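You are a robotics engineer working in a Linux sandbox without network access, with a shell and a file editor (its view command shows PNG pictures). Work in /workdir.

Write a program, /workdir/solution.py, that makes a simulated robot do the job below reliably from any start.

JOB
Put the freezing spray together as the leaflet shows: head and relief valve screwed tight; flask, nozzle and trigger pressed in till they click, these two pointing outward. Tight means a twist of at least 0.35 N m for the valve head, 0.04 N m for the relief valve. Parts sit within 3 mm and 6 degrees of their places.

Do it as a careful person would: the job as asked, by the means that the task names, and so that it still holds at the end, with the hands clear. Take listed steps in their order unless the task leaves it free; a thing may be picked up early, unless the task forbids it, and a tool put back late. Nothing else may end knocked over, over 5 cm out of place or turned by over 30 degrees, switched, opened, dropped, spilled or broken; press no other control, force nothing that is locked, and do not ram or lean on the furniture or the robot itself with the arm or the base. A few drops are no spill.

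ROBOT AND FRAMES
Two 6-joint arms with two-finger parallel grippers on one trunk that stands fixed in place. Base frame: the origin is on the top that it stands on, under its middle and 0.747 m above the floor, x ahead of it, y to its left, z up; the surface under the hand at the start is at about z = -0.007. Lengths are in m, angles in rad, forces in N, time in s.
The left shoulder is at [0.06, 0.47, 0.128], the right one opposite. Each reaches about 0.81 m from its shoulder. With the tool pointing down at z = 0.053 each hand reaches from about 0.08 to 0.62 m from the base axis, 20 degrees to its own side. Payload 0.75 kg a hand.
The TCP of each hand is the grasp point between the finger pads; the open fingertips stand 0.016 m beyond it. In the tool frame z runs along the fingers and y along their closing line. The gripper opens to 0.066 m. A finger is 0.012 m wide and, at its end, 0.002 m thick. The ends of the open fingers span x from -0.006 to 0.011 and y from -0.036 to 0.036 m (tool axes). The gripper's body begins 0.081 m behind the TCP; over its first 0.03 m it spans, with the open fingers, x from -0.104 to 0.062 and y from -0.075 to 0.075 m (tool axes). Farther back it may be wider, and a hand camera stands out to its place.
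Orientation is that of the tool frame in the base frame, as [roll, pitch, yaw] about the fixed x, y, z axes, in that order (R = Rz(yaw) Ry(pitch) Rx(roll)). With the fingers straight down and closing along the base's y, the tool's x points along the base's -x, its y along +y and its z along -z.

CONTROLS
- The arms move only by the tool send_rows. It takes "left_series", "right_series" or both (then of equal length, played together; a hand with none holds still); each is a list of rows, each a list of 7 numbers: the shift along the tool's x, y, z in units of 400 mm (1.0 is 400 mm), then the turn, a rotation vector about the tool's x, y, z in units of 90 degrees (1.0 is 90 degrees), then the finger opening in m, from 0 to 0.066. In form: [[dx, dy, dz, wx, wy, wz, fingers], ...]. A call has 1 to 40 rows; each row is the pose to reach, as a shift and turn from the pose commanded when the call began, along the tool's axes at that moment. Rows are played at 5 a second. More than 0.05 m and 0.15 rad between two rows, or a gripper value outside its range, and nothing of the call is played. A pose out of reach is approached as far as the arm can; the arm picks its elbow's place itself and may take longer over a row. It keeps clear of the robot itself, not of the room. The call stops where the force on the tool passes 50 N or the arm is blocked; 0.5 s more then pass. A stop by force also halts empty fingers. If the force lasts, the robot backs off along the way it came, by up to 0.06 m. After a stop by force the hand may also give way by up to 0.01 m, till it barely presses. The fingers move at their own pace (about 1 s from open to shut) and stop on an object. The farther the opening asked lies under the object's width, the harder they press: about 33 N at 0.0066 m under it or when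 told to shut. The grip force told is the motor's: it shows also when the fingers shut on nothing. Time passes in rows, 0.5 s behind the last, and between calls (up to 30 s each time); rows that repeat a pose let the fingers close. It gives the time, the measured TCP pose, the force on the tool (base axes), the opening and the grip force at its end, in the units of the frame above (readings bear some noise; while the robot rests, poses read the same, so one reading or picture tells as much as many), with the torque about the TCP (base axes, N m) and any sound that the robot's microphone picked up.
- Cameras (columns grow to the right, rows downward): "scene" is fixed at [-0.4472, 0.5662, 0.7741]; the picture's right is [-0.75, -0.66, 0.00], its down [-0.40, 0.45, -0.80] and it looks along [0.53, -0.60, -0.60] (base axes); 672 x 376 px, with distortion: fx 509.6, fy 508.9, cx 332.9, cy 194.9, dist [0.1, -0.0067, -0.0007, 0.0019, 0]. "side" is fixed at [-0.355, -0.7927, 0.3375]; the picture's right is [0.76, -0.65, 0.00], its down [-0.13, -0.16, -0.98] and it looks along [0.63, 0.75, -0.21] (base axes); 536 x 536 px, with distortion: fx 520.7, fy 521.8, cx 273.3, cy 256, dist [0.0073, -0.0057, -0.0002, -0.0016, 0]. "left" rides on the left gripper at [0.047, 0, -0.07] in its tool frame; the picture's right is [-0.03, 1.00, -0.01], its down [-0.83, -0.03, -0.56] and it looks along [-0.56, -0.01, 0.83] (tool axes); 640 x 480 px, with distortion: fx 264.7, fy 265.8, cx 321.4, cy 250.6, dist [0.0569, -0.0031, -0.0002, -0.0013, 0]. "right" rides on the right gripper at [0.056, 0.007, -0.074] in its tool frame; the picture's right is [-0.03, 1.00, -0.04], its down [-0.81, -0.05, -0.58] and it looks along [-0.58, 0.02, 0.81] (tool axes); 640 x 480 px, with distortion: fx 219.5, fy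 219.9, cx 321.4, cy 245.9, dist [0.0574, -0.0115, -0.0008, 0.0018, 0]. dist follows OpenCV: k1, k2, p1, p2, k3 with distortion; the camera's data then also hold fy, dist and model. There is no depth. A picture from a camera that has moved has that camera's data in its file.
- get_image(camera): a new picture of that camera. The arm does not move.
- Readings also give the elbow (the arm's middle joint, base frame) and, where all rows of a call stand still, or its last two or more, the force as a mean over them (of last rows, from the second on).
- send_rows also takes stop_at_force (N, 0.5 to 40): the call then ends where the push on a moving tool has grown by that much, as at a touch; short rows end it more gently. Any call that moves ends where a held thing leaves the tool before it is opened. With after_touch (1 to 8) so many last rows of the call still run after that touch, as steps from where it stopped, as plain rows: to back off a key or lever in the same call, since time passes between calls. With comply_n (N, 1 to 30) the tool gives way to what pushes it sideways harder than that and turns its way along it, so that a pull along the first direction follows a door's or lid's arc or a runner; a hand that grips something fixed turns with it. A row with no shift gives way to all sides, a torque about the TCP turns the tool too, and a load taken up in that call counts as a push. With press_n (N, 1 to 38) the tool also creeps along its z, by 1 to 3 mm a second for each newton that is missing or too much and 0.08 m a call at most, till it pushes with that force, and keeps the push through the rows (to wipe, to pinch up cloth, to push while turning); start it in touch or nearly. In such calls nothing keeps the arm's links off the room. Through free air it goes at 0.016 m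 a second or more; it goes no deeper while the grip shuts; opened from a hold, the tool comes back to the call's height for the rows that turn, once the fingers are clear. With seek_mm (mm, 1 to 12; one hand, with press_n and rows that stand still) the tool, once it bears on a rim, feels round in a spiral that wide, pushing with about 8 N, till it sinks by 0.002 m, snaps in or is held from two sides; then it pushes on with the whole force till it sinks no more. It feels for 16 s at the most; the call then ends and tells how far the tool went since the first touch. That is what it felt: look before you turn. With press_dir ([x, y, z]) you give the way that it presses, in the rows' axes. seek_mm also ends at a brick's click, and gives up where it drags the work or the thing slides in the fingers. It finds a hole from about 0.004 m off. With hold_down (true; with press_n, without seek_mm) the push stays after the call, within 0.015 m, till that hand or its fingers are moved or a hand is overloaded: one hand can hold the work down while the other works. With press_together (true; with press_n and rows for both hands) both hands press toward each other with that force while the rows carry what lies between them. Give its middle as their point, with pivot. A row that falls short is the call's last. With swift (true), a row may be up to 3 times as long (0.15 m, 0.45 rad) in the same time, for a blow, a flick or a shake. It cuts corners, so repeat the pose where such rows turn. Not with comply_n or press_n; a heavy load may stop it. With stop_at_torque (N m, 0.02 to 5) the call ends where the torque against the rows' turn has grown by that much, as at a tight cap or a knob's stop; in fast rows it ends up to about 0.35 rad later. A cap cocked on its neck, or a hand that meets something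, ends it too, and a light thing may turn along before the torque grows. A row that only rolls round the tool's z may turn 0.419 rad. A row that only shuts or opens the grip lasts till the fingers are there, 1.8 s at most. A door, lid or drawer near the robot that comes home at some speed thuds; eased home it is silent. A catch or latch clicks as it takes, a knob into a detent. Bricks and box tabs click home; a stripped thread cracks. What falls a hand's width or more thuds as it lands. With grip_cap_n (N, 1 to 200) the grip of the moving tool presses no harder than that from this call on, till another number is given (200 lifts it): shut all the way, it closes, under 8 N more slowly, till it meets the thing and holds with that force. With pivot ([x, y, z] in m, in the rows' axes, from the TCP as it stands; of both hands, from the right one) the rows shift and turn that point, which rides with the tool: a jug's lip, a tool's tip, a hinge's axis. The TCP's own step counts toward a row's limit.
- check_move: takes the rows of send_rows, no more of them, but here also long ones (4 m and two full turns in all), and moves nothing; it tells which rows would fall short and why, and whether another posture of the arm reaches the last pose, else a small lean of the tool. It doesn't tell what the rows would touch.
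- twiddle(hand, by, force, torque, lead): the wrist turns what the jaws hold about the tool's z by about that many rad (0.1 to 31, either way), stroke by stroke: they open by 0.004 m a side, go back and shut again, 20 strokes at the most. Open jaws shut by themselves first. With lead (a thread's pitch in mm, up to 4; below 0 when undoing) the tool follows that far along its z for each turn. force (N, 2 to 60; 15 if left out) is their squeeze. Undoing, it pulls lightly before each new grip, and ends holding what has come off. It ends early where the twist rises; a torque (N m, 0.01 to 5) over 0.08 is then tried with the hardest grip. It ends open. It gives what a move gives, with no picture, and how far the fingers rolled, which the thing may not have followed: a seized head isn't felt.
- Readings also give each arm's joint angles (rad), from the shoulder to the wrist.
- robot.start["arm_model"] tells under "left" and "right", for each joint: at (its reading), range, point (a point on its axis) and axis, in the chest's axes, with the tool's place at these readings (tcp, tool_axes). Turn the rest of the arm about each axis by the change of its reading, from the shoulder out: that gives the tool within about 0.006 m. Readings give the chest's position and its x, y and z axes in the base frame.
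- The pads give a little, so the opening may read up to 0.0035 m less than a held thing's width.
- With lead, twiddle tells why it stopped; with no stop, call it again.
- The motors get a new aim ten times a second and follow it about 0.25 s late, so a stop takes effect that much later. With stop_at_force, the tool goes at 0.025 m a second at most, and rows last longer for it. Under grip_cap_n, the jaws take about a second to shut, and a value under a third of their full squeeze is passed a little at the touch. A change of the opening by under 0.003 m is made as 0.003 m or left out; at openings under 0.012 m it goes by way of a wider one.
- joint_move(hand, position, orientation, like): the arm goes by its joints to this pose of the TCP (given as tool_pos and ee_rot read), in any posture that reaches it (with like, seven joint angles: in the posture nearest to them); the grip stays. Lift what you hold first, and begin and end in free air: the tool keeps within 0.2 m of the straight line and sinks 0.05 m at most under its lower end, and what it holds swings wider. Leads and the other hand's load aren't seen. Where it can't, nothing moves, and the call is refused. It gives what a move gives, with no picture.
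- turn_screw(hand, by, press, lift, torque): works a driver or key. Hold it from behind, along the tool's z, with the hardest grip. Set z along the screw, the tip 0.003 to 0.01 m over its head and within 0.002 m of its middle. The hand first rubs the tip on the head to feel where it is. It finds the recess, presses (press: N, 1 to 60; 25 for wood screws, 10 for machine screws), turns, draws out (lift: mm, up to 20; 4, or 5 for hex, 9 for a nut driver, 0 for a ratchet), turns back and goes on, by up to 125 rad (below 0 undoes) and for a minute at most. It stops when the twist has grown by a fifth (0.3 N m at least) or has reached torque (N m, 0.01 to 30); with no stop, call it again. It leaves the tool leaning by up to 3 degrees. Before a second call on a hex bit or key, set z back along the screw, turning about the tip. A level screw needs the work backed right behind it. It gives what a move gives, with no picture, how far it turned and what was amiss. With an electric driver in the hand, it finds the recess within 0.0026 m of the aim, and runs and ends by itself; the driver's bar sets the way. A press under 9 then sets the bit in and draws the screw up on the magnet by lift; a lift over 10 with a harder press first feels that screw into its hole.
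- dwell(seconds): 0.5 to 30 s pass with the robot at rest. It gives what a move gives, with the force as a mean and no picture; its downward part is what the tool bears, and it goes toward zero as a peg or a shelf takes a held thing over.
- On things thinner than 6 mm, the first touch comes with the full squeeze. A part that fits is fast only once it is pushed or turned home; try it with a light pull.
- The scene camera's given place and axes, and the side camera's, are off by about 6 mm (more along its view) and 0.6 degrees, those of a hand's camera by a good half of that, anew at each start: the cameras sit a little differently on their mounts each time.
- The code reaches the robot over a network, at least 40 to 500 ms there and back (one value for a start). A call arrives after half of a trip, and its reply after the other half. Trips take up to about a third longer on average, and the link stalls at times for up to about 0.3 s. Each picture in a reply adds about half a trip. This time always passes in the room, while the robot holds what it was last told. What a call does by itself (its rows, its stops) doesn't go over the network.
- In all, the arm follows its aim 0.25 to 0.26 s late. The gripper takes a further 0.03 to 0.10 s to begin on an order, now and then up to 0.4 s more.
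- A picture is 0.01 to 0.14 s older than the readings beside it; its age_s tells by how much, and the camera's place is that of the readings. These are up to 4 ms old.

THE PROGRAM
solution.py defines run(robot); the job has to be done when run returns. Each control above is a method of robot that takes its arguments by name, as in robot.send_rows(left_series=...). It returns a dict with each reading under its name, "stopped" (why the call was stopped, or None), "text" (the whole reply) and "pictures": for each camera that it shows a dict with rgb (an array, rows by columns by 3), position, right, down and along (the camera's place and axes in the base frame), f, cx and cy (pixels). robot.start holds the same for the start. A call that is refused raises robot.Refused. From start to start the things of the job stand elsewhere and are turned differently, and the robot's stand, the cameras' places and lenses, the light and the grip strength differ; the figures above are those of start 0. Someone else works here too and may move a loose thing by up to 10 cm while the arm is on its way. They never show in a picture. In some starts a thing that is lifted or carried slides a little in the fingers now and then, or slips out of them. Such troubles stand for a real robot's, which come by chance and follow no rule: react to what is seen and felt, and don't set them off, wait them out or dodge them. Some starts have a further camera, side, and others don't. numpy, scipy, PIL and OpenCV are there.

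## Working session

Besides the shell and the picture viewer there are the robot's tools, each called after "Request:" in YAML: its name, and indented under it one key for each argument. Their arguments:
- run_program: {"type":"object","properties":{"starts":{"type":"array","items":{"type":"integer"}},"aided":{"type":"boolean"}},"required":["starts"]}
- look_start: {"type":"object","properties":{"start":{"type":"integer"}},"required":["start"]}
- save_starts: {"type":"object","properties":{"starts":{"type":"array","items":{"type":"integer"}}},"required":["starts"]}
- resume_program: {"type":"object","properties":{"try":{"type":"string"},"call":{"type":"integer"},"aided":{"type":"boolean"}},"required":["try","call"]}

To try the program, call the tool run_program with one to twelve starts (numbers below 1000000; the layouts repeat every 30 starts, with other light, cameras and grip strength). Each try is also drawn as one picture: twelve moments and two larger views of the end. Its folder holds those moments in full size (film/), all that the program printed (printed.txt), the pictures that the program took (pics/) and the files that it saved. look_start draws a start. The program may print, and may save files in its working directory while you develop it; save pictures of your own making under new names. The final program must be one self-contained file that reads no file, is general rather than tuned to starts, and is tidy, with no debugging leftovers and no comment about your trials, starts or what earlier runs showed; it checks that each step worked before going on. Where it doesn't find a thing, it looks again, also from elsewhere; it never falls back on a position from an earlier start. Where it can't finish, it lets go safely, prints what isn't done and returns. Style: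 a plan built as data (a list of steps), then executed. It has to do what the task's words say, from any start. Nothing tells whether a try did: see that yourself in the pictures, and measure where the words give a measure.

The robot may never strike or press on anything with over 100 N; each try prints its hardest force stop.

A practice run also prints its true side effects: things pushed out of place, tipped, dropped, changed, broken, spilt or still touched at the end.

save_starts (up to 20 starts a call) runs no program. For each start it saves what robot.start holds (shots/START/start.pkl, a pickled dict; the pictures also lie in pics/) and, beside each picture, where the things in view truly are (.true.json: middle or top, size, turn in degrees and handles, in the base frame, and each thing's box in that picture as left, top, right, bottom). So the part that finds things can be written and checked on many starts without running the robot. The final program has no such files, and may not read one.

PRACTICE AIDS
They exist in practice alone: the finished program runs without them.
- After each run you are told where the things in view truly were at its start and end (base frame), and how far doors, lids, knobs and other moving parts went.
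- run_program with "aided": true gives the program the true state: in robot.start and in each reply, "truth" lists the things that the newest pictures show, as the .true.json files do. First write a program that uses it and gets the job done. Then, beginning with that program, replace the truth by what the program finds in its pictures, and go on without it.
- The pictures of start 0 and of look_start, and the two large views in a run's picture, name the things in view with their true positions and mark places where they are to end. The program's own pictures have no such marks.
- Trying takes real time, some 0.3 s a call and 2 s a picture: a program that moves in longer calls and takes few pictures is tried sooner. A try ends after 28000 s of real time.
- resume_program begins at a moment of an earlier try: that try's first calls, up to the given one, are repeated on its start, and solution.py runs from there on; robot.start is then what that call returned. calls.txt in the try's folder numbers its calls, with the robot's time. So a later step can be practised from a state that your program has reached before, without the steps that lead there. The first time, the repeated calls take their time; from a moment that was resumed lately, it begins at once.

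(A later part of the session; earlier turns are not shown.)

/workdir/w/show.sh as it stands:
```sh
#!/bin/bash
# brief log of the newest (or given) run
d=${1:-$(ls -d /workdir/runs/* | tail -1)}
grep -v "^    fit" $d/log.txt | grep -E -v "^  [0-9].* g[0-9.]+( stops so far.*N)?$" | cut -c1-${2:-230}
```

Request:
run_program:
  starts: [0,1,7]
  aided: true

```text
start 0: the program ran to its end; ended at 1272 s after 909 calls; force stops 0; side effects: none; picture: runs/038_start0/film.png
truly, at the start (base frame, m): spray foot middle [0.134, -0.01, 0.006], turned -97.0 degrees; insulating sleeve middle [0.205, 0.312, 0.031], turned -121.0 degrees; seal ring middle [0.104, -0.141, 0.011]; dip tube middle [0.171, -0.178, 0.057], turned -103.0 degrees; spray flask middle [0.213, 0.189, 0.056], turned -133.0 degrees; valve head middle [0.148, 0.131, 0.018], turned -88.0 degrees; relief valve middle [0.07, -0.227, 0.017], turned -145.0 degrees; spray nozzle middle [0.074, -0.296, 0.041], turned -100.0 degrees; spray trigger middle [0.15, -0.296, 0.037], turned 80.0 degrees; drying beads tub middle [0.449, -0.695, 0.038], turned -134.0 degrees; spray parts stand middle [0.123, -0.22, 0.045], turned -100.0 degrees
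truly, at the end (base frame, m): spray foot middle [0.137, 0.005, 0.006], turned 167.0 degrees; insulating sleeve middle [0.137, 0.004, 0.056], turned 88.0 degrees; seal ring middle [0.135, 0.007, 0.108]; dip tube middle [0.137, 0.005, 0.088], turned 160.0 degrees; spray flask middle [0.137, 0.005, 0.065], turned 129.0 degrees; valve head middle [0.137, 0.005, 0.134], turned 8.0 degrees; relief valve middle [0.137, 0.005, 0.162], turned 40.0 degrees; spray nozzle middle [0.182, 0.01, 0.167], turned 5.0 degrees; spray trigger middle [0.105, 0.0, 0.134], turned 9.0 degrees; spray parts stand middle [0.123, -0.223, 0.045], turned -100.0 degrees
Setback (screw the valve head tight): the head does not come tight
The spray is put together.
910 calls, 3857 s, cpu 86 s

start 1: the program ran to its end; ended at 438 s after 321 calls; force stops 0; side effects: none; picture: runs/038_start1/film.png
truly, at the start (base frame, m): spray foot middle [0.159, 0.143, 0.011], turned -103.0 degrees; insulating sleeve middle [0.232, 0.305, 0.034], turned -83.0 degrees; seal ring middle [0.138, -0.112, 0.015]; dip tube middle [0.205, -0.143, 0.061], turned 33.0 degrees; spray flask middle [0.318, 0.161, 0.06], turned -113.0 degrees; valve head middle [0.161, 0.309, 0.022], turned -108.0 degrees; relief valve middle [0.134, -0.172, 0.021], turned 35.0 degrees; spray nozzle middle [0.115, -0.262, 0.045], turned -98.0 degrees; spray trigger middle [0.189, -0.259, 0.041], turned 82.0 degrees; leaflet middle [0.47, 0.034, 0.128], turned -98.0 degrees; spray parts stand middle [0.16, -0.186, 0.048], turned -98.0 degrees; drying beads tub middle [0.427, -0.572, 0.035], turned -159.0 degrees
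truly, at the end (base frame, m): spray foot middle [0.121, 0.011, 0.011], turned -109.0 degrees; insulating sleeve middle [0.121, 0.011, 0.06], turned -38.0 degrees; seal ring middle [0.121, 0.011, 0.119]; dip tube middle [0.205, -0.144, 0.061], turned 33.0 degrees; spray flask middle [0.121, 0.011, 0.068], turned -112.0 degrees; valve head middle [0.161, 0.309, 0.022], turned -108.0 degrees; relief valve middle [0.134, -0.172, 0.021], turned 35.0 degrees; spray nozzle middle [0.115, -0.262, 0.045], turned -98.0 degrees; spray trigger middle [0.189, -0.259, 0.041], turned 82.0 degrees; spray parts stand middle [0.16, -0.186, 0.048], turned -98.0 degrees; drying beads tub middle [0.427, -0.572, 0.035], turned -159.0 degrees
Setback (lay the seal ring round the neck): the ring has not gone home
Setback (lay the seal ring round the neck): the ring does not show in the fingers
Setback (lay the seal ring round the neck): not found: ring
Setback (lay the seal ring round the neck): not found: ring
Not done: lay the seal ring round the neck; hang the dip tube into the flask; set the valve head on the neck; hold the spray steady; screw the valve head tight; turn the pegs clear of the holding hand; screw the relief valve on tight; press the trigger on, pointing outward; press the nozzle on, pointing outward; check that the valve head is still tight; clear the hands and check the spray
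322 calls, 520 s, cpu 70 s

start 7: the program ran to its end; ended at 597 s after 374 calls; force stops 0; side effects: none; picture: runs/038_start7/film.png
truly, at the start (base frame, m): spray foot middle [0.154, -0.103, 0.009], turned 90.0 degrees; insulating sleeve middle [0.202, -0.357, 0.032], turned 133.0 degrees; seal ring middle [0.165, 0.04, 0.013]; dip tube middle [0.094, 0.063, 0.057], turned 171.0 degrees; spray flask middle [0.108, -0.245, 0.056], turned 113.0 degrees; valve head middle [0.216, -0.256, 0.019], turned 126.0 degrees; relief valve middle [0.146, 0.087, 0.019], turned -108.0 degrees; spray nozzle middle [0.159, 0.19, 0.042], turned 92.0 degrees; spray trigger middle [0.091, 0.188, 0.036], turned -86.0 degrees; spray parts stand middle [0.13, 0.111, 0.045], turned 92.0 degrees
truly, at the end (base frame, m): spray foot middle [0.095, -0.052, 0.009], turned -101.0 degrees; insulating sleeve middle [0.094, -0.052, 0.056], turned 32.0 degrees; seal ring middle [0.091, -0.052, 0.104]; dip tube middle [0.095, -0.051, 0.086], turned 19.0 degrees; spray flask middle [0.095, -0.052, 0.064], turned -58.0 degrees; valve head middle [0.095, -0.052, 0.129], turned -3.0 degrees; relief valve middle [0.146, 0.087, 0.019], turned -108.0 degrees; spray nozzle middle [0.16, 0.191, 0.042], turned 92.0 degrees; spray trigger middle [0.108, 0.195, 0.01], turned -126.0 degrees; spray parts stand middle [0.129, 0.112, 0.045], turned 92.0 degrees; leaflet middle [-0.222, -0.024, 0.132], turned 98.0 degrees
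Setback (turn the pegs clear of the holding hand): the left arm does not reach
Setback (turn the pegs clear of the holding hand): the left arm does not reach
Setback (turn the pegs clear of the holding hand): the left arm does not reach
Setback (turn the pegs clear of the holding hand): the left arm does not reach
Not done: turn the pegs clear of the holding hand; screw the relief valve on tight; press the trigger on, pointing outward; press the nozzle on, pointing outward; check that the valve head is still tight; clear the hands and check the spray
375 calls, 1128 s, cpu 65 s
```

```bash
cd /workdir; w/show.sh runs/038_start0 170 | sed -n '13,200p' | sed -E 's/ T \[[^]]*\]//'
```

```text
== 2 mount flask call 22 real 112 k 0.991
in hand flask swing -0 [ 0.9  0.  -0.3] [0.4 0.1] op -1.0
sink left 0.6 False
  53 t102.5  {left: 3} [135.4 -13.7 122.9] F [-0.2, 5.6, 28.2] op32.4 g33.0 heard: snap
true flask[0. 0. 0.]y-38t0
== 3 mount sleeve call 59 real 167 k 0.993
in hand sleeve swing -0 [ 0.4  0.  -1. ] [ 0.5 -0.6] op -1.3
sink left -1.3 False
true sleeve[0.  0.  0.2]y-46t0
== 4 mount ring call 104 real 226 k 0.993
in hand ring swing -99 [ 1.2  0.2 -0.4] [-6.9 -0.7] op -8.3
true ring[ 0.7  2.1 -0.9]y135t0
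== 5 mount tube call 136 real 293 k 0.993
in hand tube swing -0 [-0.1  0.1 -0.1] [-11.9   0.4] op -1.1
sink left -0.9 False
true tube[-0.7  0.7  0.9]y32t0
== 6 mount head call 193 real 357 k 0.992
in hand head swing 30 [-0.3 -0.1  0.4] [1.2 0.3] op -0.8
sink left -1.1 False
true head[0.  0.  7.3]y85t0
== 7 steady call 244 real 423 k 0.993
true
== 8 screw head call 258 real 445 k 0.994
turn head 1 7
turn head 2 7
turn head 3 11
turn head 4 14
turn head 5 10
turn head 6 8
turn head 7 7
turn head 8 8
turn head 9 8
turn head 10 8
turn head 11 8
turn head 12 8 6 7 6 8 2 10 5 3 3 4 8 8 6 7
turn head 13 8 4 6 5 4 10 6 8 9 6 6 8 8 7 8
turn head 14 9 6 4 4 7 4 7 7 5 5 7 7 10 8 7
turn head 15 10 9 10 12 12 15 8 12 9 7 6 7 6 8 10
turn head 16 2 10 5 4 6 5 5 5 8 5 7 10 8 8 9
turn head 17 5 7 6 6 8 8 6 5 8 3 8 9 2 4 7
turn head 18 8 5 1 2 4 9 4 6 3 8 7 9 8 8 10
turn head 19 7 8 8 3 5 7 2 11 4 8 6 3 9 3 4
turn head 20 9 6 7 5 3 4 7 7 7 10 7 7 10 11 8
true head[2.8 1.5 2.3]y15t3
## Setback (screw the valve head tight): the head does not come tight
== None recover call 519 real 1771 k 0.994
== 8 screw head call 523 real 1788 k 0.994
turn head 21 7 8 11 13 8 6 7 5 6 13 6 5 9 5 6
turn head 22 10 7 9 9 10 10 6 9 5 10 6 9 11 9 4
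turn head 23 11 5 7 4 3 7 6 9 5 5 6 4 6 6 7
turn head 24 8 10 4 8 11 5 7 4 5 4 4 8 4 9 3
turn head 25 4 10 7 9 7 4 4 5 6 7 3 9 9 15 9
turn head 26 12 19 24 15 19 27 40 41 57
true head[0.  0.  0.3]y-120t0
== 9 face call 647 real 2380 k 0.994
search head 1 True [140.4  -4.7 111.5] 103 <head [0.134, -0.002, 0.134] y102.0 t0 z[0.11, 0.158]>
turn head 26 40
search head 1 True [142.6  -4.3 110.9] 11 <head [0.135, -0.002, 0.134] y10.0 t0 z[0.11, 0.159]>
true
== 10 screw valve call 677 real 2471 k 0.994
in hand valve swing 15 [-0.4  0.3  0.2] [-0.7  0. ] op -1.3
sink left -1.4 False
turn valve 0 7
turn valve 1 7
turn valve 2 2
turn valve 3 4
turn valve 4 3
turn valve 5 2
turn valve 6 6
turn valve 7 4
turn valve 8 -1
turn valve 9 0
turn valve 10 5
turn valve 11 2 4 4 5 2 2
turn valve 12 2 2 0 6 8 18
turn valve 13 20
true valve[0.  0.  0.7]y31t0
== 11 mount trigger call 777 real 3371 k 0.994
in hand trigger swing -9 [ 0.9 -0.  -0.7] [1.7 0.9] op -0.9
sink left 1.9 False
  816 t1132.3  {right: 3} [129.4  -9.  170. ] F [0.9, 3.5, 20.2] op12.8 g33.1 heard: snap
true trigger[-0.3  0.2 -0.3]y0t0
== 12 mount nozzle call 822 real 3521 k 0.994
in hand nozzle swing -9 [-0.3 -0.1  0.1] [ 0.6 -0.6] op -1.0
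sink left 9.5 False
  868 t1203.7  {press_n: 8, seek_mm: 3, right: 3} [156.7  -1.9 191.2] F [1.3, 5.9, 7.1] op4.4 g33.0 the right tool went since the first touch: [-0.
  877 t1214.4  {right: 3} [156.6  -3.1 186.2] F [1.1, 8.5, 24.6] op4.4 g33.2 heard: snap
true nozzle[-0.3 -0.4  1. ]y-3t1
== 13 snug call 883 real 3741 k 0.994
turn head 26 8 47 80
true flask[0. 0. 0.]y-38t0 sleeve[1.4 0.1 0.2]y-41t0 ring[2.8 0.3 0.1]y-129t0 tube[0.  0.  0.9]y31t0 head[0.  0.  0.3]y-121t0 valve[0.  0.  0.7]y32t0 trigger[-0.1 -0.2 -0
== 14 finish call 899 real 3786 k 0.994
true flask[0. 0. 0.]y-38t0 sleeve[-0.8  0.6  0.2]y-41t0 ring[2.8 0.3 0.1]y-129t0 tube[0.  0.  0.9]y31t0 head[0.  0.  0.3]y-121t0 valve[0.  0.  0.7]y32t0 trigger[-0.1 -0.2
## The spray is put together.
## 910 calls, 3857 s, cpu 86 s
```

View /workdir/runs/038_start0/film.png

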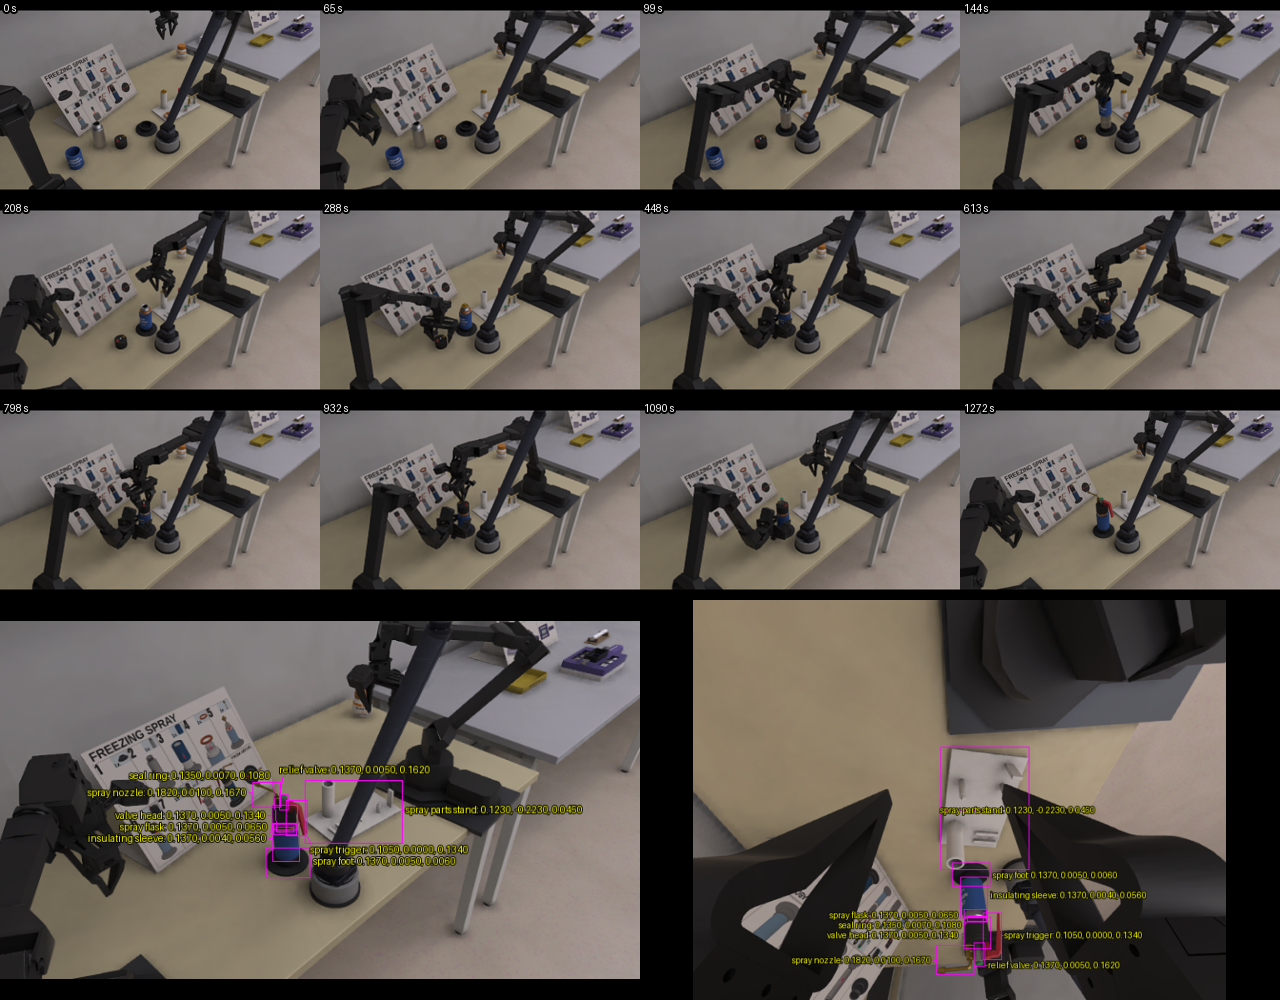

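```bash
cd /workdir && cat lib/j_job.py
```

```text
# ---------------------------------------------------------------- the job

@dataclass(frozen=True)
class Thread:
    """How a part is screwed down."""

    free: int       # quarter turns that it surely runs freely
    most: int       # quarter turns after which something is amiss
    step: float     # how far it is turned between readings near the end
    tight: float    # the reading, in N m, at which it is tight
    push: float     # N, downward near the end
    squeeze: float  # N, so that the fingers slip before the thread strips


THREADS = {"head": Thread(11, 20, 6 * DEG, 0.55, 12, 200),
           "valve": Thread(10, 18, 15 * DEG, 0.13, 3, 24)}


class Job(Handler):
    """The steps that the plan is made of. Each can be tried again after a setback."""

    def __init__(self, robot):
        super().__init__(robot)
        self.holder, self.worker = self.arms
        self.strokes = dict.fromkeys(THREADS, 0)
        self.twists = []

    def survey(self):
        for arm in self.arms:
            arm.anchor()
            back = frame([0.22, np.clip(arm.pose[1, 3], -0.4, 0.4), 0.24], arm.pose[:3, :3])
            arm.move(back, arm.station(*PARKED))
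        self.find(*SEARCH_ORDER)
        side = self.things["stand"].pose[1, 3] - self.things["flask"].pose[1, 3]
        self.holder, self.worker = sorted(self.arms, key=lambda arm: arm.sign * side)

    def set_foot(self):
        """Stand the foot on a free spot that both hands reach well."""
        foot = self.things["foot"]
        if not foot.parent:
            self.find("foot")
        self.make_way(None)
        relief = self.world.relief(None, foot)
        level = self.world.table.pose[2, 3]

        def cost(spot):
            at = np.array([[*spot, level]])
            stretch = sum(max(norm(spot - arm.tool.shoulder[:2]) - easy, 0) ** 2
                          for arm, easy in ((self.worker, 0.45), (self.holder, 0.47))) / 0.03 ** 2
            crowding = sum(weight * (relief.lack(at, margin)[0] > 0.002)
                           for margin, weight in ((0.055, 100), (0.06, 2), (0.07, 1)))
            low = [self.things[name] for name in ("ring", "valve", "head") if self.things[name].parent]
            crowding += sum(ramp(norm(spot - thing.pose[:2, 3]), 0.125, 0.085) * 4 for thing in low)
            return stretch + crowding + ((spot[0] - 0.14) / 0.06) ** 2

        best = min(map(np.array, product(np.arange(0.09, 0.2, 0.005), np.arange(-0.08, 0.08, 0.005))),
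                   key=cost)
        if foot.parent is self.world.table and cost(foot.pose[:2, 3]) < cost(best) + 1.1:
            self.mounted = ["foot"]
        else:
            self.spot.nominal = frame([*best, 0])
            self.mount("foot")

    def fetch(self, name):
        """Have a part in the hand on its side of the table."""
        thing = self.things[name]
        lost = [other for other in (name, "foot") if not self.things[other].parent]
        if lost:
            self.find(*lost)
        arm = self.worker if name in RESTS else self.holder
        if name == "foot":
            arm = max(self.arms, key=lambda arm: (thing.parent is arm.tool, arm.sign * thing.pose[1, 3]))
        if arm is self.steadying:
            self.release()
        self.make_way(arm)
        if thing.parent is not arm.tool:
            self.pick(arm, name)
        return arm

    def mount(self, name):
        part, arm = PARTS[name], self.fetch(name)
        self.place(arm, name)
        self.let_go(arm, name)
        if part.clicks and not self.clicked:
            self.push_home(arm, name)
        if not (part.clicks and self.clicked):
            if self.inspect(arm, name):
                self.things[name].parent = None
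                raise Setback(f"the {name} does not show in its place")
            if name == "ring" and self.misplaced(name):
                self.push_home(arm, name)
                self.set_on(name, 0)
                self.inspect(arm, name)
            if part.clicks or name != "foot" and self.misplaced(name, part.thread):
                raise Setback(f"the {name} has not gone home")
        else:
            self.fasten(name)
            self.inspect(arm, name)
        self.mounted.append(name)

    def fasten(self, name):
        thing = self.things[name]
        seat = turned(frame(self.seat(name)[:3, 3]), bearing(thing.local[:3, 0]))
        thing.tie(seat, spread([0.3, 0.3, 0.5], [0.4, 0.4, np.inf]))

    def level_hand(self, back):
        """The holding hand level with the sleeve, this far back from it."""
        centre = self.world.body(self.things["flask"]).world(73 * Z)
        yaw = bearing(centre - self.holder.tool.shoulder)
        return frame(centre, pointing(yaw, 86 * DEG)) @ frame(-back * Z)

    def steady(self):
        """Take the sleeve from the side and press it down, which keeps the flask from turning."""
        arm = self.holder
        if not self.steadying:
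            self.make_way(None)
            arm.grip(WIDE_OPEN)
            arm.anchor(arm.joints_for(shifted(self.level_hand(0.12), 0.12 * Z)))
            self.steadying = arm
            arm.move(self.level_hand(0.1))
            self.look(arm, *self.mounted)
            arm.settle(self.level_hand(0.055), leeway=FAIR)
            self.look(arm, *self.mounted)
        arm.move(self.level_hand(0), step=0.01)
        arm.settle(self.level_hand(0), leeway=FAIR)
        arm.grip(0)
        if abs(arm.tool.opening - PARTS["sleeve"].width * self.world.mm) > 0.005:
            self.release()
            raise Setback("the fingers missed the sleeve")
        arm.bear(14)
        self.things["foot"].loosen(spread([1.5, 1.5, 0], 0))

    def release(self):
        arm = self.steadying
        if arm:
            arm.bear(0)
            arm.grip(WIDE_OPEN)
            back = arm.pose @ frame(-0.11 * Z)
            arm.move(back, step=0.015)
            arm.move(shifted(back, 0.12 * Z))
            arm.anchor(arm.joints_for(arm.station(*PARKED)))
            self.steadying = None

    def stroke_start(self):
        """Quarter turns from this yaw keep the working hand's camera off the holding hand."""
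        return (45 + 25 * self.worker.sign) * DEG

    def come_over(self, name, yaw):
        """Bring the open working hand down round a mounted part."""
        arm, thing, tips = self.worker, self.things[name], PARTS[name].tips
        arm.fingers = self.gape(name)
        self.travel(arm, arm.within_reach(self.hand_at(thing.pose, tips + 55, yaw)))
        thing.loosen(spread([0.5, 0.5, 1], [0.5, 0.5, 3]))
        self.look(arm, *self.mounted)
        arm.settle(self.hand_at(thing.pose, tips + 35, yaw), leeway=FAIR)
        self.look(arm, *self.mounted)
        arm.move(self.hand_at(thing.pose, tips + 2, yaw), step=0.01)

    def take_hold(self, name, yaw):
        """Swing the opened fingers round a mounted part, and shut them on it."""
        arm, width = self.worker, PARTS[name].width * self.world.mm
        if not arm.fingers:
            arm.grip(width + 0.011)
        arm.settle(self.hand_at(self.things[name].pose, PARTS[name].tips, yaw), leeway=FAIR)
        arm.grip(0, grip_cap_n=THREADS[name].squeeze)
        if abs(arm.tool.opening - width) > 0.0045:
            raise Setback(f"the fingers missed the {name}")

    def turn(self, name, angle, step, push, enough):
        """Turn a gripped part clockwise step by step; stop and say so once its twist is enough."""
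        arm, thing = self.worker, self.things[name]
        pivot = arm.pose @ frame(TIPS)
        steps = int(np.ceil(angle / step - 0.01))
        rows = int(np.ceil(angle / steps / 0.12))
        path = [arm.joints_for(turned(pivot, share) @ frame(-TIPS))
                for share in np.linspace(0, angle, steps * rows + 1)]
        aims = [arm.aim_for(joints, path[-1] - path[0], push) for joints in path]
        for first in range(1, len(aims), rows):
            arm.send(aims[first:first + rows])
            thing.nominal = turned(thing.nominal, -angle / steps)
            self.twists.append(arm.reading("wrist_torque")[2])
            if enough():
                return True
        return False

    def screw(self, name):
        arm, thing, thread = self.worker, self.things[name], THREADS[name]
        yaw, self.twists = self.stroke_start(), [0.0]
        if name in self.mounted:
            self.come_over(name, yaw)
        else:
            self.place(self.fetch(name), name, yaw)
            self.set_on(name, PARTS[name].thread)
            self.mounted.append(name)
            self.turn(name, np.pi / 2, np.pi / 2, 4, lambda: False)
        readings = 1 if name == "head" else 2
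        for _ in range(thread.most):
            self.take_hold(name, yaw)
            self.strokes[name] += 1
            step, push = ((thread.step, thread.push) if self.strokes[name] > thread.free
                          else (np.pi / 2, min(thread.push, 6)))
            tight = self.turn(name, np.pi / 2, step, push,
                              lambda: min(self.twists[-readings:]) > thread.tight)
            left = (thing.local - self.seat(name))[2, 3]
            advance = left if tight else left / max(thread.free + 4 - self.strokes[name], 1)
            thing.nominal = shifted(thing.nominal, -advance * Z)
            if tight:
                arm.grip(self.gape(name), grip_cap_n=200)
                thing.loosen(spread([0.5, 0.5, 2], [1, 1, 0]))
                self.fasten(name)
                return
        raise Setback(f"the {name} does not come tight")

    def face(self):
        """Turn the whole spray by its head, so that the pegs stand clear of the holding hand."""
        arm, head, flask = self.worker, self.things["head"], self.things["flask"]
        for _ in range(4):
            self.travel(arm, arm.within_reach(self.hand_at(head.pose, 62, self.stroke_start())))
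            believed = head.local
            if not self.world.search(head, [arm.view()], flask, all_turns(head.pose),
                                     spread([3, 3, 0], [0, 0, 16]), spread([2, 2, 1], [1, 1, 10])):
                head.put(flask, believed, spread(0.5, 0.5))
                raise Setback("the pegs do not show")
            self.things["foot"].loosen(spread([1.5, 1.5, 0], 0))
            self.fasten("head")
            angle = (bearing(head.pose[:3, 0]) - bearing(self.holder.pose[:3, 1])) % np.pi
            if abs(np.sin(angle)) < 0.4:
                break
            if not self.holder.fingers:
                self.holder.bear(0)
                self.holder.grip(WIDE_OPEN)
            self.come_over("head", self.stroke_start())
            self.take_hold("head", self.stroke_start())
            self.turn("head", min(angle, 1.75), np.pi, 0, lambda: False)
            arm.grip(WIDE_OPEN)
        if self.holder.fingers:
            self.look(self.holder, *self.mounted)
            self.steady()

    def snug(self):
        """Make sure that pressing on the pegs has not loosened the head."""
        axis = self.things["head"].pose[:3, 0]
        yaw, thread = bearing(axis * np.sign(axis[0])), THREADS["head"]
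        self.come_over("head", yaw)
        self.take_hold("head", yaw)
        tight = self.turn("head", 40 * DEG, 3 * DEG, thread.push,
                          lambda: self.twists[-1] > thread.tight)
        self.worker.grip(WIDE_OPEN)
        self.things["head"].loosen(spread(0, [0, 0, 4]))
        if not tight:
            raise Setback("the head does not come tight")

    def finish(self):
        self.park(self.worker)
        self.release()
        self.things["foot"].loosen(spread([1.5, 1.5, 0], 0))
        names = ("head", "valve", "trigger", "nozzle")
        unseen = self.inspect(self.worker, *names)
        self.park(self.worker)
        amiss = [name for name in names if name in unseen or self.misplaced(name)]
        if amiss:
            raise Setback("not seen in place: " + ", ".join(amiss))

    def recover(self):
        """After a setback, bring the hands up into free air and look for what is lost."""
        for arm in self.arms:
            if arm is self.steadying or self.parked(arm):
                continue
            arm.anchor()
            load = self.load(arm)
            if load and arm.tool.opening < min(PARTS[load.name].width * self.world.mm / 3, 0.004):
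                load.parent = None
            if not self.load(arm):
                arm.grip(max(arm.fingers, arm.tool.opening + 0.012 * (not arm.fingers)), grip_cap_n=200)
            self.travel(arm, shifted(arm.pose, max(0.17 - arm.pose[2, 3], 0.01) * Z))
            if self.lost():
                self.locate(self.lost(), [arm.view()])

    def give_up(self):
        """Put back what is held, and take the hands away."""
        for arm in self.arms:
            load = self.load(arm)
            if load:
                goal = self.source @ inverse(load.local)
                self.travel(arm, shifted(goal, (0.11 if load.name == "tube" else 0.03) * Z))
                self.clicked = False
                self.sink(arm, goal)
                arm.grip(self.gape(load.name))
                load.put(self.world.table, inverse(self.world.table.pose) @ load.pose, ROUGH)
        self.make_way(None)
        self.release()


PLAN = [
    ("find the parts", Job.survey),
    ("stand the foot where both hands reach it", Job.set_foot),
    ("press the flask into the foot", Job.mount, "flask"),
    ("slide the sleeve over the flask", Job.mount, "sleeve"),
    ("lay the seal ring round the neck", Job.mount, "ring"),
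    ("hang the dip tube into the flask", Job.mount, "tube"),
    ("set the valve head on the neck", Job.mount, "head"),
    ("hold the spray steady", Job.steady),
    ("screw the valve head tight", Job.screw, "head"),
    ("turn the pegs clear of the holding hand", Job.face),
    ("screw the relief valve on tight", Job.screw, "valve"),
    ("press the trigger on, pointing outward", Job.mount, "trigger"),
    ("press the nozzle on, pointing outward", Job.mount, "nozzle"),
    ("check that the valve head is still tight", Job.snug),
    ("clear the hands and check the spray", Job.finish),
]
TRIES = 4


def attempt(job, action, *arguments):
    """Carry out an action; tell what went wrong, if anything did."""
    try:
        action(job, *arguments)
    except Setback as setback:
        return str(setback)
    return None


def execute(job, plan):
    for number, (title, *step) in enumerate(plan):
        for _ in range(TRIES):
            trouble = attempt(job, *step)
            if not trouble:
                break
            print(f"Setback ({title}): {trouble}")
            attempt(job, Job.recover)
        else:
            attempt(job, Job.give_up)
            print("Not done: " + "; ".join(title for title, *_ in plan[number:]))
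            return
    print("The spray is put together.")


def run(robot):
    execute(Job(robot), PLAN)
```

```bash
cd /workdir && cat lib/i_handling.py
```

```text
# ---------------------------------------------------------------- handling the parts

@dataclass(frozen=True)
class Part:
    """Where a part goes and how it is held; lengths in mm."""

    on: str              # what carries it in the end
    seat: tuple          # its place on that
    entry: float         # how far over its place it begins to engage
    tips: float          # how high on it the fingertips take hold
    width: float         # how wide it is there
    squash: float = 1    # the share of that width which a soft part keeps in the fingers
    wall: float = 0      # the radius of the wall by which a soft part is taken
    lean: float = 0      # how far the hand leans, for room or for reach
    thread: float = 0    # how far over its place it rests until it is screwed down
    clicks: bool = False
    ledge: tuple = None  # the finger opening and height at which it can be pushed from above


PARTS = {
    "foot": Part("spot", (0, 0, 0), 5, 12, 6.4, squash=0.7, wall=27.4),
    "flask": Part("foot", (0, 0, 8), 18, 107, 33.7, clicks=True, ledge=(37, 104.9)),
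    "sleeve": Part("flask", (0, 0, 17.9), 109, 53, 55.3),
    "ring": Part("flask", (0, 0, 104.9), 23, -2.5, 46.6, squash=0.82, lean=10 * DEG, ledge=(38, 4.5)),
    "tube": Part("flask", (0, 0, 34.3), 93, 98, 12.8, lean=12 * DEG),
    "head": Part("flask", (0, 0, 109.2), 32, 13, 51.2, thread=7.5),
    "valve": Part("head", (0, 0, 36.5), 9, 15, 17, thread=3.2),
    "trigger": Part("head", (-PEG_OFFSET, 0, 38.2), 11, 5, 13.8, clicks=True, ledge=(0, 22)),
    "nozzle": Part("head", (PEG_OFFSET, 0, 38.2), 11, 21.7, 5.4, clicks=True, ledge=(8, 20.8)),
}

PARKED = (0.18, 0.38, 0.22)
ROUNDS = ([PARKED, (0.18, 0.28, 0.22), (0.18, 0.18, 0.22), (0.18, 0.08, 0.22)],
          [(0.28, 0.42, 0.29), (0.28, 0.3, 0.29), (0.28, 0.14, 0.29), (0.08, 0.22, 0.22),
           (0.08, 0.31, 0.22)])
SEARCH_ORDER = ("foot", "ring", "valve", "stand", "head", "tube", "nozzle", "trigger", "sleeve",
                "flask")


class Handler:
    """Finds, takes, carries and seats parts."""

    def __init__(self, robot):
        self.robot, self.reply = robot, robot.start
        self.world = World(robot.start)
        self.things = self.world.things
        self.arms = [Arm(self, side) for side in self.world.tools]
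        self.spot = Node(self.world.belief, self.world.table)
        self.mounted = []
        self.steadying = None
        self.source = None
        self.clicked = False

    def call(self, control, **arguments):
        try:
            self.reply = getattr(self.robot, control)(**arguments)
        except self.robot.Refused as refusal:
            raise Setback(f"a move was refused: {refusal}") from refusal
        self.world.read(self.reply)
        self.clicked |= any(word in str(self.reply.get("heard")) for word in ("snap", "click"))
        return self.reply

    def load(self, arm):
        return next((thing for thing in self.things.values() if thing.parent is arm.tool), None)

    def carrier(self, name):
        return self.things.get(PARTS[name].on, self.spot)

    def seat(self, name, over=0.0):
        """A part's place on its carrier, pointing outward."""
        place = PARTS[name].seat
        return turned(frame((place + over * Z) * self.world.mm), bearing(place))

    def hand_at(self, pose, height, yaw, lean=0.0):
        """The hand facing yaw, with its fingertips so many mm up the axis of a pose."""
        axes = pointing(yaw - bearing(pose[:3, 0]), lean)
        return pose @ frame(height * self.world.mm * Z, axes) @ frame(-TIPS)

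    # Looking

    def look(self, arm, *names):
        """Take a picture, and tell for each thing how far it shows where it is believed to be."""
        view = arm.view()
        return {name: self.world.observe(self.things[name], view, 0.2) for name in names}

    def review(self, arm, wanted):
        """Check what lies loose in sight, search for what has moved, and tell if one thing shows."""
        view, seen = arm.view(), []
        for name in SEARCH_ORDER:
            thing = self.things[name]
            if thing.parent is self.world.table or name == wanted:
                thing.loosen(spread([1, 1, 0], [0, 0, 0 if thing.round else 1]))
                merit = self.world.observe(thing, view, 0.25 if name == wanted else 0.5)
                if merit > 0 or (merit < -0.15 or name == wanted) and self.locate([name], [view]):
                    seen.append(name)
        return wanted in seen

    def lose(self, name):
        self.things[name].parent = None
        raise Setback(f"the {name} is not where it was")

    def lost(self):
        return [name for name in SEARCH_ORDER if not self.things[name].parent]

    def locate(self, names, views):
        found = [self.world.locate(self.things[name], views) for name in names]
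        for thing in (self.things[name] for name in ("ring", "valve") if name in names):
            if thing.parent and self.things["stand"].parent:
                floor = self.world.floor_under(thing.pose, thing.shape.points)
                thing.tie(frame(floor * self.world.mm * Z), spread([np.inf, np.inf, 0.5], np.inf))
        self.world.read(self.reply)
        return all(found)

    def find(self, *names):
        """Look over the table with the free hands, and again from elsewhere, till these are found."""
        for stations in ROUNDS:
            views = []
            for arm in self.arms:
                if arm is not self.steadying and not self.load(arm):
                    self.make_way(arm)
                    arm.fingers = WIDE_OPEN
                    for station in stations:
                        self.travel(arm, arm.station(*station))
                        views.append(arm.view())
            self.locate(self.lost(), views)
            missing = [name for name in names if not self.things[name].parent]
            if not missing:
                return
        raise Setback("not found: " + ", ".join(missing))

    # Moving

    def travel(self, arm, goal):
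        """Take the hand and its load to a goal, or over it, on a taut line over everything."""
        start, load, count = arm.pose, self.load(arm), 36
        relief = self.world.relief(arm.tool, load)
        bodies = [arm.tool.body(), arm.tool.body(opening=arm.fingers)]
        bodies += [self.world.body(load)] if load else []
        points = apply(inverse(start), np.vstack([b.world(b.shape.points) for b in bodies]))
        swing = (arm.swing(goal) - arm.swing(start)) * np.r_[0, 0, 0, Z]
        way, routes = twist_between(start, nudged(goal, -swing)), []
        for pace in (1, 3, 1 / 3):
            poses = [nudged(nudged(start, way * share), swing * share ** pace)
                     for share in np.linspace(0, 1, count + 1)]
            heights = [pose[2, 3] + max(relief.lack(apply(pose, points), 0.016).max() + 0.012, 0)
                       for pose in poses]
            routes.append((max(heights) + 0.02 * (pace != 1), poses, np.array(heights)))
        _, poses, heights = min(routes, key=lambda route: route[0])
        corners = sorted(ConvexHull([*enumerate(heights), (0, -1), (count, -1)]).vertices)[:-2]
        route = [shifted(poses[i], (np.interp(i, corners, heights[corners]) - poses[i][2, 3]) * Z)
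                 for i in sorted({*corners, *range(0, count, 9)})]
        if route[0][2, 3] > start[2, 3] + 0.002:
            arm.move(route[0], step=0.012)
        arm.move(*route[1:])

    def make_way(self, arm):
        for other in self.arms:
            if other is not arm and other is not self.steadying:
                self.park(other)

    def parked(self, arm):
        return norm((arm.pose - arm.station(*PARKED))[:3, 3]) < 0.03

    def park(self, arm):
        if not self.parked(arm):
            self.travel(arm, arm.station(*PARKED))

    def roomiest(self, arm, name, poses):
        """Of some poses of the hand on a part, the one with most room that is not far swung."""
        relief = self.world.relief(arm.tool, self.things[name])
        hand = arm.tool.body(opening=self.gape(name)).shape.points * MM

        def cost(pose):
            crowding = sum(ramp(relief.lack(apply(pose, hand), margin), -margin, 0).sum()
                           * (0.004 / margin) ** 2 for margin in (0.004, 0.01, 0.024))
            return crowding + arm.swing(pose) ** 2 / 2 + 1e6 * (arm.tool.joints_for(pose) is None)

        return min(poses, key=cost)

    # Taking

    def gape(self, name):
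        return min(PARTS[name].width * self.world.mm + 0.016, WIDE_OPEN)

    def grasp(self, arm, name):
        """The hand's pose on a part, in the part's frame."""
        part, thing = PARTS[name], self.things[name]
        yaws, tips, lean = arm.inward + np.arange(-150, 151, 15) * DEG, part.tips, part.lean
        if name in ("nozzle", "trigger"):
            yaws = [bearing(-thing.pose[:3, 0])]
            if arm.tool.joints_for(self.hand_at(thing.pose, part.tips, yaws[0])) is None:
                yaws = [bearing(thing.pose[:3, 0])]
        elif name == "ring" and thing.local[2, 3] > 0.012:
            yaws = bearing(self.things["stand"].pose[:3, 1]) + np.array([-15, 0, 15, 165, 180, 195]) * DEG
        elif name == "ring":
            tips, lean = 0.5, 0
        poses = [self.hand_at(thing.pose, tips, yaw, lean) @ frame(wall * self.world.mm * Y)
                 for yaw in yaws for wall in {part.wall, -part.wall}]
        return inverse(thing.pose) @ self.roomiest(arm, name, poses)

    def pick(self, arm, name):
        part, thing = PARTS[name], self.things[name]
        arm.fingers = WIDE_OPEN
        for _ in range(3):
            grasp, believed = self.grasp(arm, name), thing.pose
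            self.travel(arm, arm.within_reach(shifted(believed @ grasp, 0.075 * Z)))
            if not self.review(arm, name):
                self.lose(name)
            if norm(twist_between(believed, thing.pose) / spread(12, 12)) < 1:
                break
        arm.fingers = self.gape(name)
        arm.move(shifted(thing.pose @ grasp, 0.034 * Z), step=0.02)
        if self.look(arm, name)[name] < 0:
            self.lose(name)
        arm.settle(shifted(thing.pose @ grasp, 0.026 * Z), leeway=FAIR)
        arm.move(shifted(thing.pose @ grasp, 0.003 * Z), step=0.008)
        thing.loosen(spread([1, 1, 0], 0))
        if self.look(arm, name)[name] < -0.1:
            self.lose(name)
        arm.settle(thing.pose @ grasp, leeway=spread(0.8, 1))
        self.source = thing.pose
        width = part.width * part.squash * self.world.mm
        arm.grip(width if name == "ring" else 0)
        if not -0.004 < arm.tool.opening - width < 0.002:
            arm.grip(self.gape(name))
            thing.loosen(spread([3, 3, 0], 0))
            raise Setback(f"the fingers missed the {name}")
        spin = (bearing(arm.pose[:3, 1]) - bearing(thing.pose[:3, 1])) * thing.round
        held = inverse(arm.pose) @ turned(thing.pose, spin)
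        held[1, 3] *= part.squash
        thing.put(arm.tool, held, spread(1, [1, 2, 4 if name in SQUASHED else 1.5]))
        self.look(arm, name)
        arm.move(shifted(arm.pose, 0.025 * Z), step=0.008)
        self.check_hold(arm, name)

    def check_hold(self, arm, name, *others):
        """See how a part lies in the fingers now, for it may have slid; tell how the others show."""
        thing, view = self.things[name], arm.view()
        for slide in (spread([0.7, 0.2, 0.7], [0.4, 1.5, 0.4]), spread([4, 1, 5], [2, 10, 3])):
            thing.loosen(slide)
            if self.world.observe(thing, view, 0.2) > 0:
                return {other: self.world.observe(self.things[other], view, 0.2) for other in others}
        if name == "ring":
            thing.parent = None
        raise Setback(f"the {name} does not show in the fingers")

    # Seating

    def place(self, arm, name, yaw=None):
        """Carry the held part over its place and lower it till it bears or clicks."""
        part, thing, mm = PARTS[name], self.things[name], self.world.mm
        carrier, seat = self.carrier(name), self.seat(name)
        if name not in ("nozzle", "trigger"):
            poses = [pose @ inverse(thing.local) for pose in all_turns(carrier.pose @ seat, 36)]
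            best = (self.roomiest(arm, name, poses) if yaw is None else
                    max(poses, key=lambda pose: pose[:3, 1] @ pointing(yaw)[:, 1]))
            seat = inverse(carrier.pose) @ best @ thing.local

        def goal(over):
            return carrier.pose @ shifted(seat, over * mm * Z) @ inverse(thing.local)

        self.size_up(arm, name, goal(part.entry + 14))
        self.travel(arm, goal(part.entry + 14))
        arm.settle(goal(part.entry + 6), thing.local[:3, 3], ROUGH)
        self.check_hold(arm, name, *self.mounted)
        arm.settle(goal(part.entry + 3), thing.local[:3, 3], ROUGH if name == "foot" else FINE)
        self.clicked = False
        if name == "ring":
            self.unsquash(arm, goal(part.entry))
            return
        left = self.sink(arm, goal(part.thread))
        if part.on == "head" and left > 0.002 and not self.clicked:
            self.feel_in(arm)
            left = (arm.pose - goal(part.thread))[2, 3]
        if left > 0.005 and not self.clicked:
            self.things["foot"].loosen(spread([1, 1, 0], 0))
            raise Setback(f"the {name} caught on its way in")
        if part.clicks:
            self.press(arm, 24 if name == "trigger" else 40)

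    def unsquash(self, arm, rim):
        """Let the ring go round on top of the neck, and follow it down."""
        arm.settle(rim, leeway=FAIR)
        for slack in (-3, 1.5):
            arm.grip((PARTS["ring"].width + slack) * self.world.mm)
        arm.move(shifted(rim, -0.013 * Z), step=0.004)

    def size_up(self, arm, name, above):
        """Stop beside the way down, where the held part does not hide the spray, and look."""
        if not self.mounted:
            return
        side = np.sign(above[:3, 1] @ (arm.pose - above)[:3, 3])
        self.travel(arm, arm.within_reach(shifted(above, above[:3, :2] @ [0.02, 0.06 * side] * [1, 1, 0])))
        foot = self.things["foot"]
        for stray in (1, 6):
            foot.loosen(spread([stray, stray, 0], 0))
            if max(self.check_hold(arm, name, *self.mounted).values()) > 0.15:
                return
        if not self.steadying:
            foot.parent = None
        raise Setback("the spray is not where it was")

    def sink(self, arm, goal):
        """Lower the hand in short steps till it bears on something; tell how far it is from the goal."""
        top = height = (arm.pose - goal)[2, 3]
        stalls = 0
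        while height > -0.002 and stalls < (2 if height < 0.003 else 3) and not self.clicked:
            step = 0.01 if 0.014 < height < top - 0.03 else 0.003
            arm.creep(shifted(goal, (height - step) * Z), 3 * stalls)
            before, height = height, (arm.pose - goal)[2, 3]
            stalls = stalls + 1 if before - height < 0.001 else 0
        return height

    def feel_in(self, arm):
        """Let a part that bears on the rim of its peg feel its way on."""
        self.call("send_rows", press_n=8, seek_mm=3, **{arm.side + "_series": [[0] * 7] * 3})
        arm.anchor()

    def press(self, arm, most):
        """Press down ever harder till it clicks, or the hand wanders."""
        start = arm.pose
        try:
            for force in range(12, most + 1, 4):
                if self.clicked or norm((arm.pose - start)[:3, 3] / [0.003, 0.003, 0.008]) > 1:
                    break
                arm.bear(force)
        except Setback:
            arm.anchor()
        arm.bear(0)

    def let_go(self, arm, name):
        """Open the fingers on a part that is in its place."""
        arm.grip(self.gape(name))
        self.set_on(name, PARTS[name].thread)

    def set_on(self, name, over):
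        """Believe a part to be about this far over its place."""
        thing, carrier = self.things[name], self.carrier(name)
        local = inverse(carrier.pose) @ thing.pose
        if name == "foot":
            thing.put(self.world.table, frame([*thing.pose[:2, 3], 0]), spread([3, 3, 0.3], 0))
        else:
            seat = turned(frame(self.seat(name, over)[:3, 3]), bearing(local[:3, 0]))
            sigmas = spread([1, 1, 9], [6, 6, 0]) if name == "ring" else spread([1, 1, 3], [1, 1, 4])
            thing.put(carrier, seat, sigmas)
            self.things["foot"].loosen(spread([1, 1, 0], 0))

    def push_home(self, arm, name):
        """Push a part the rest of its way with the fingertips."""
        part, thing = PARTS[name], self.things[name]
        yaw, seat = arm.inward + arm.swing(arm.pose), self.seat(name)
        rise = max((thing.local - seat)[2, 3], 0) + 0.026
        self.travel(arm, shifted(self.hand_at(thing.parent.pose @ seat, part.ledge[1], yaw), rise * Z))
        self.look(arm, *self.mounted, name)
        arm.grip(part.ledge[0] * self.world.mm)
        goal = self.hand_at(thing.parent.pose @ seat, part.ledge[1], yaw)
        arm.settle(shifted(goal, (rise - 0.002 if part.ledge[0] else rise - 0.02) * Z))
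        self.sink(arm, goal)
        if part.clicks:
            self.press(arm, 44)
        arm.move(shifted(arm.pose, 0.01 * Z), step=0.008)

    def inspect(self, arm, *names):
        """Look at the spray from the side, if need be from several, till these parts show."""
        centre = self.things["foot"].pose[:3, 3]
        top = max(body.world(body.shape.points)[:, 2].max()
                  for body in (self.world.body(self.things[n]) for n in (*self.mounted, *names)))
        unseen = set(names)
        for swing in (0, 0.5, -0.3):
            yaw = bearing(centre - arm.tool.shoulder) - arm.sign * swing
            self.travel(arm, frame([*centre[:2], max(top + 0.03, 0.17)], pointing(yaw)) @ frame(0.09 * X))
            if arm.fingers < WIDE_OPEN:
                arm.grip(WIDE_OPEN)
            merits = self.look(arm, *dict.fromkeys([*self.mounted, *names]))
            unseen -= {name for name in names if merits[name] > 0}
            if not unseen:
                break
        return unseen

    def misplaced(self, name, over=0.0):
        """Whether a part is seen farther from its place than it may be."""
        thing = self.things[name]
        miss = twist_between(self.seat(name, over), thing.local)
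        middle = carried(miss[:, None], PARTS[name].tips * self.world.mm * Z)[:3, 0]
        turn = miss[3:] if name in ("nozzle", "trigger") else turn_onto(Z, thing.local[:3, 2])
        return norm(middle) > 0.003 or norm(turn) > 6 * DEG
```

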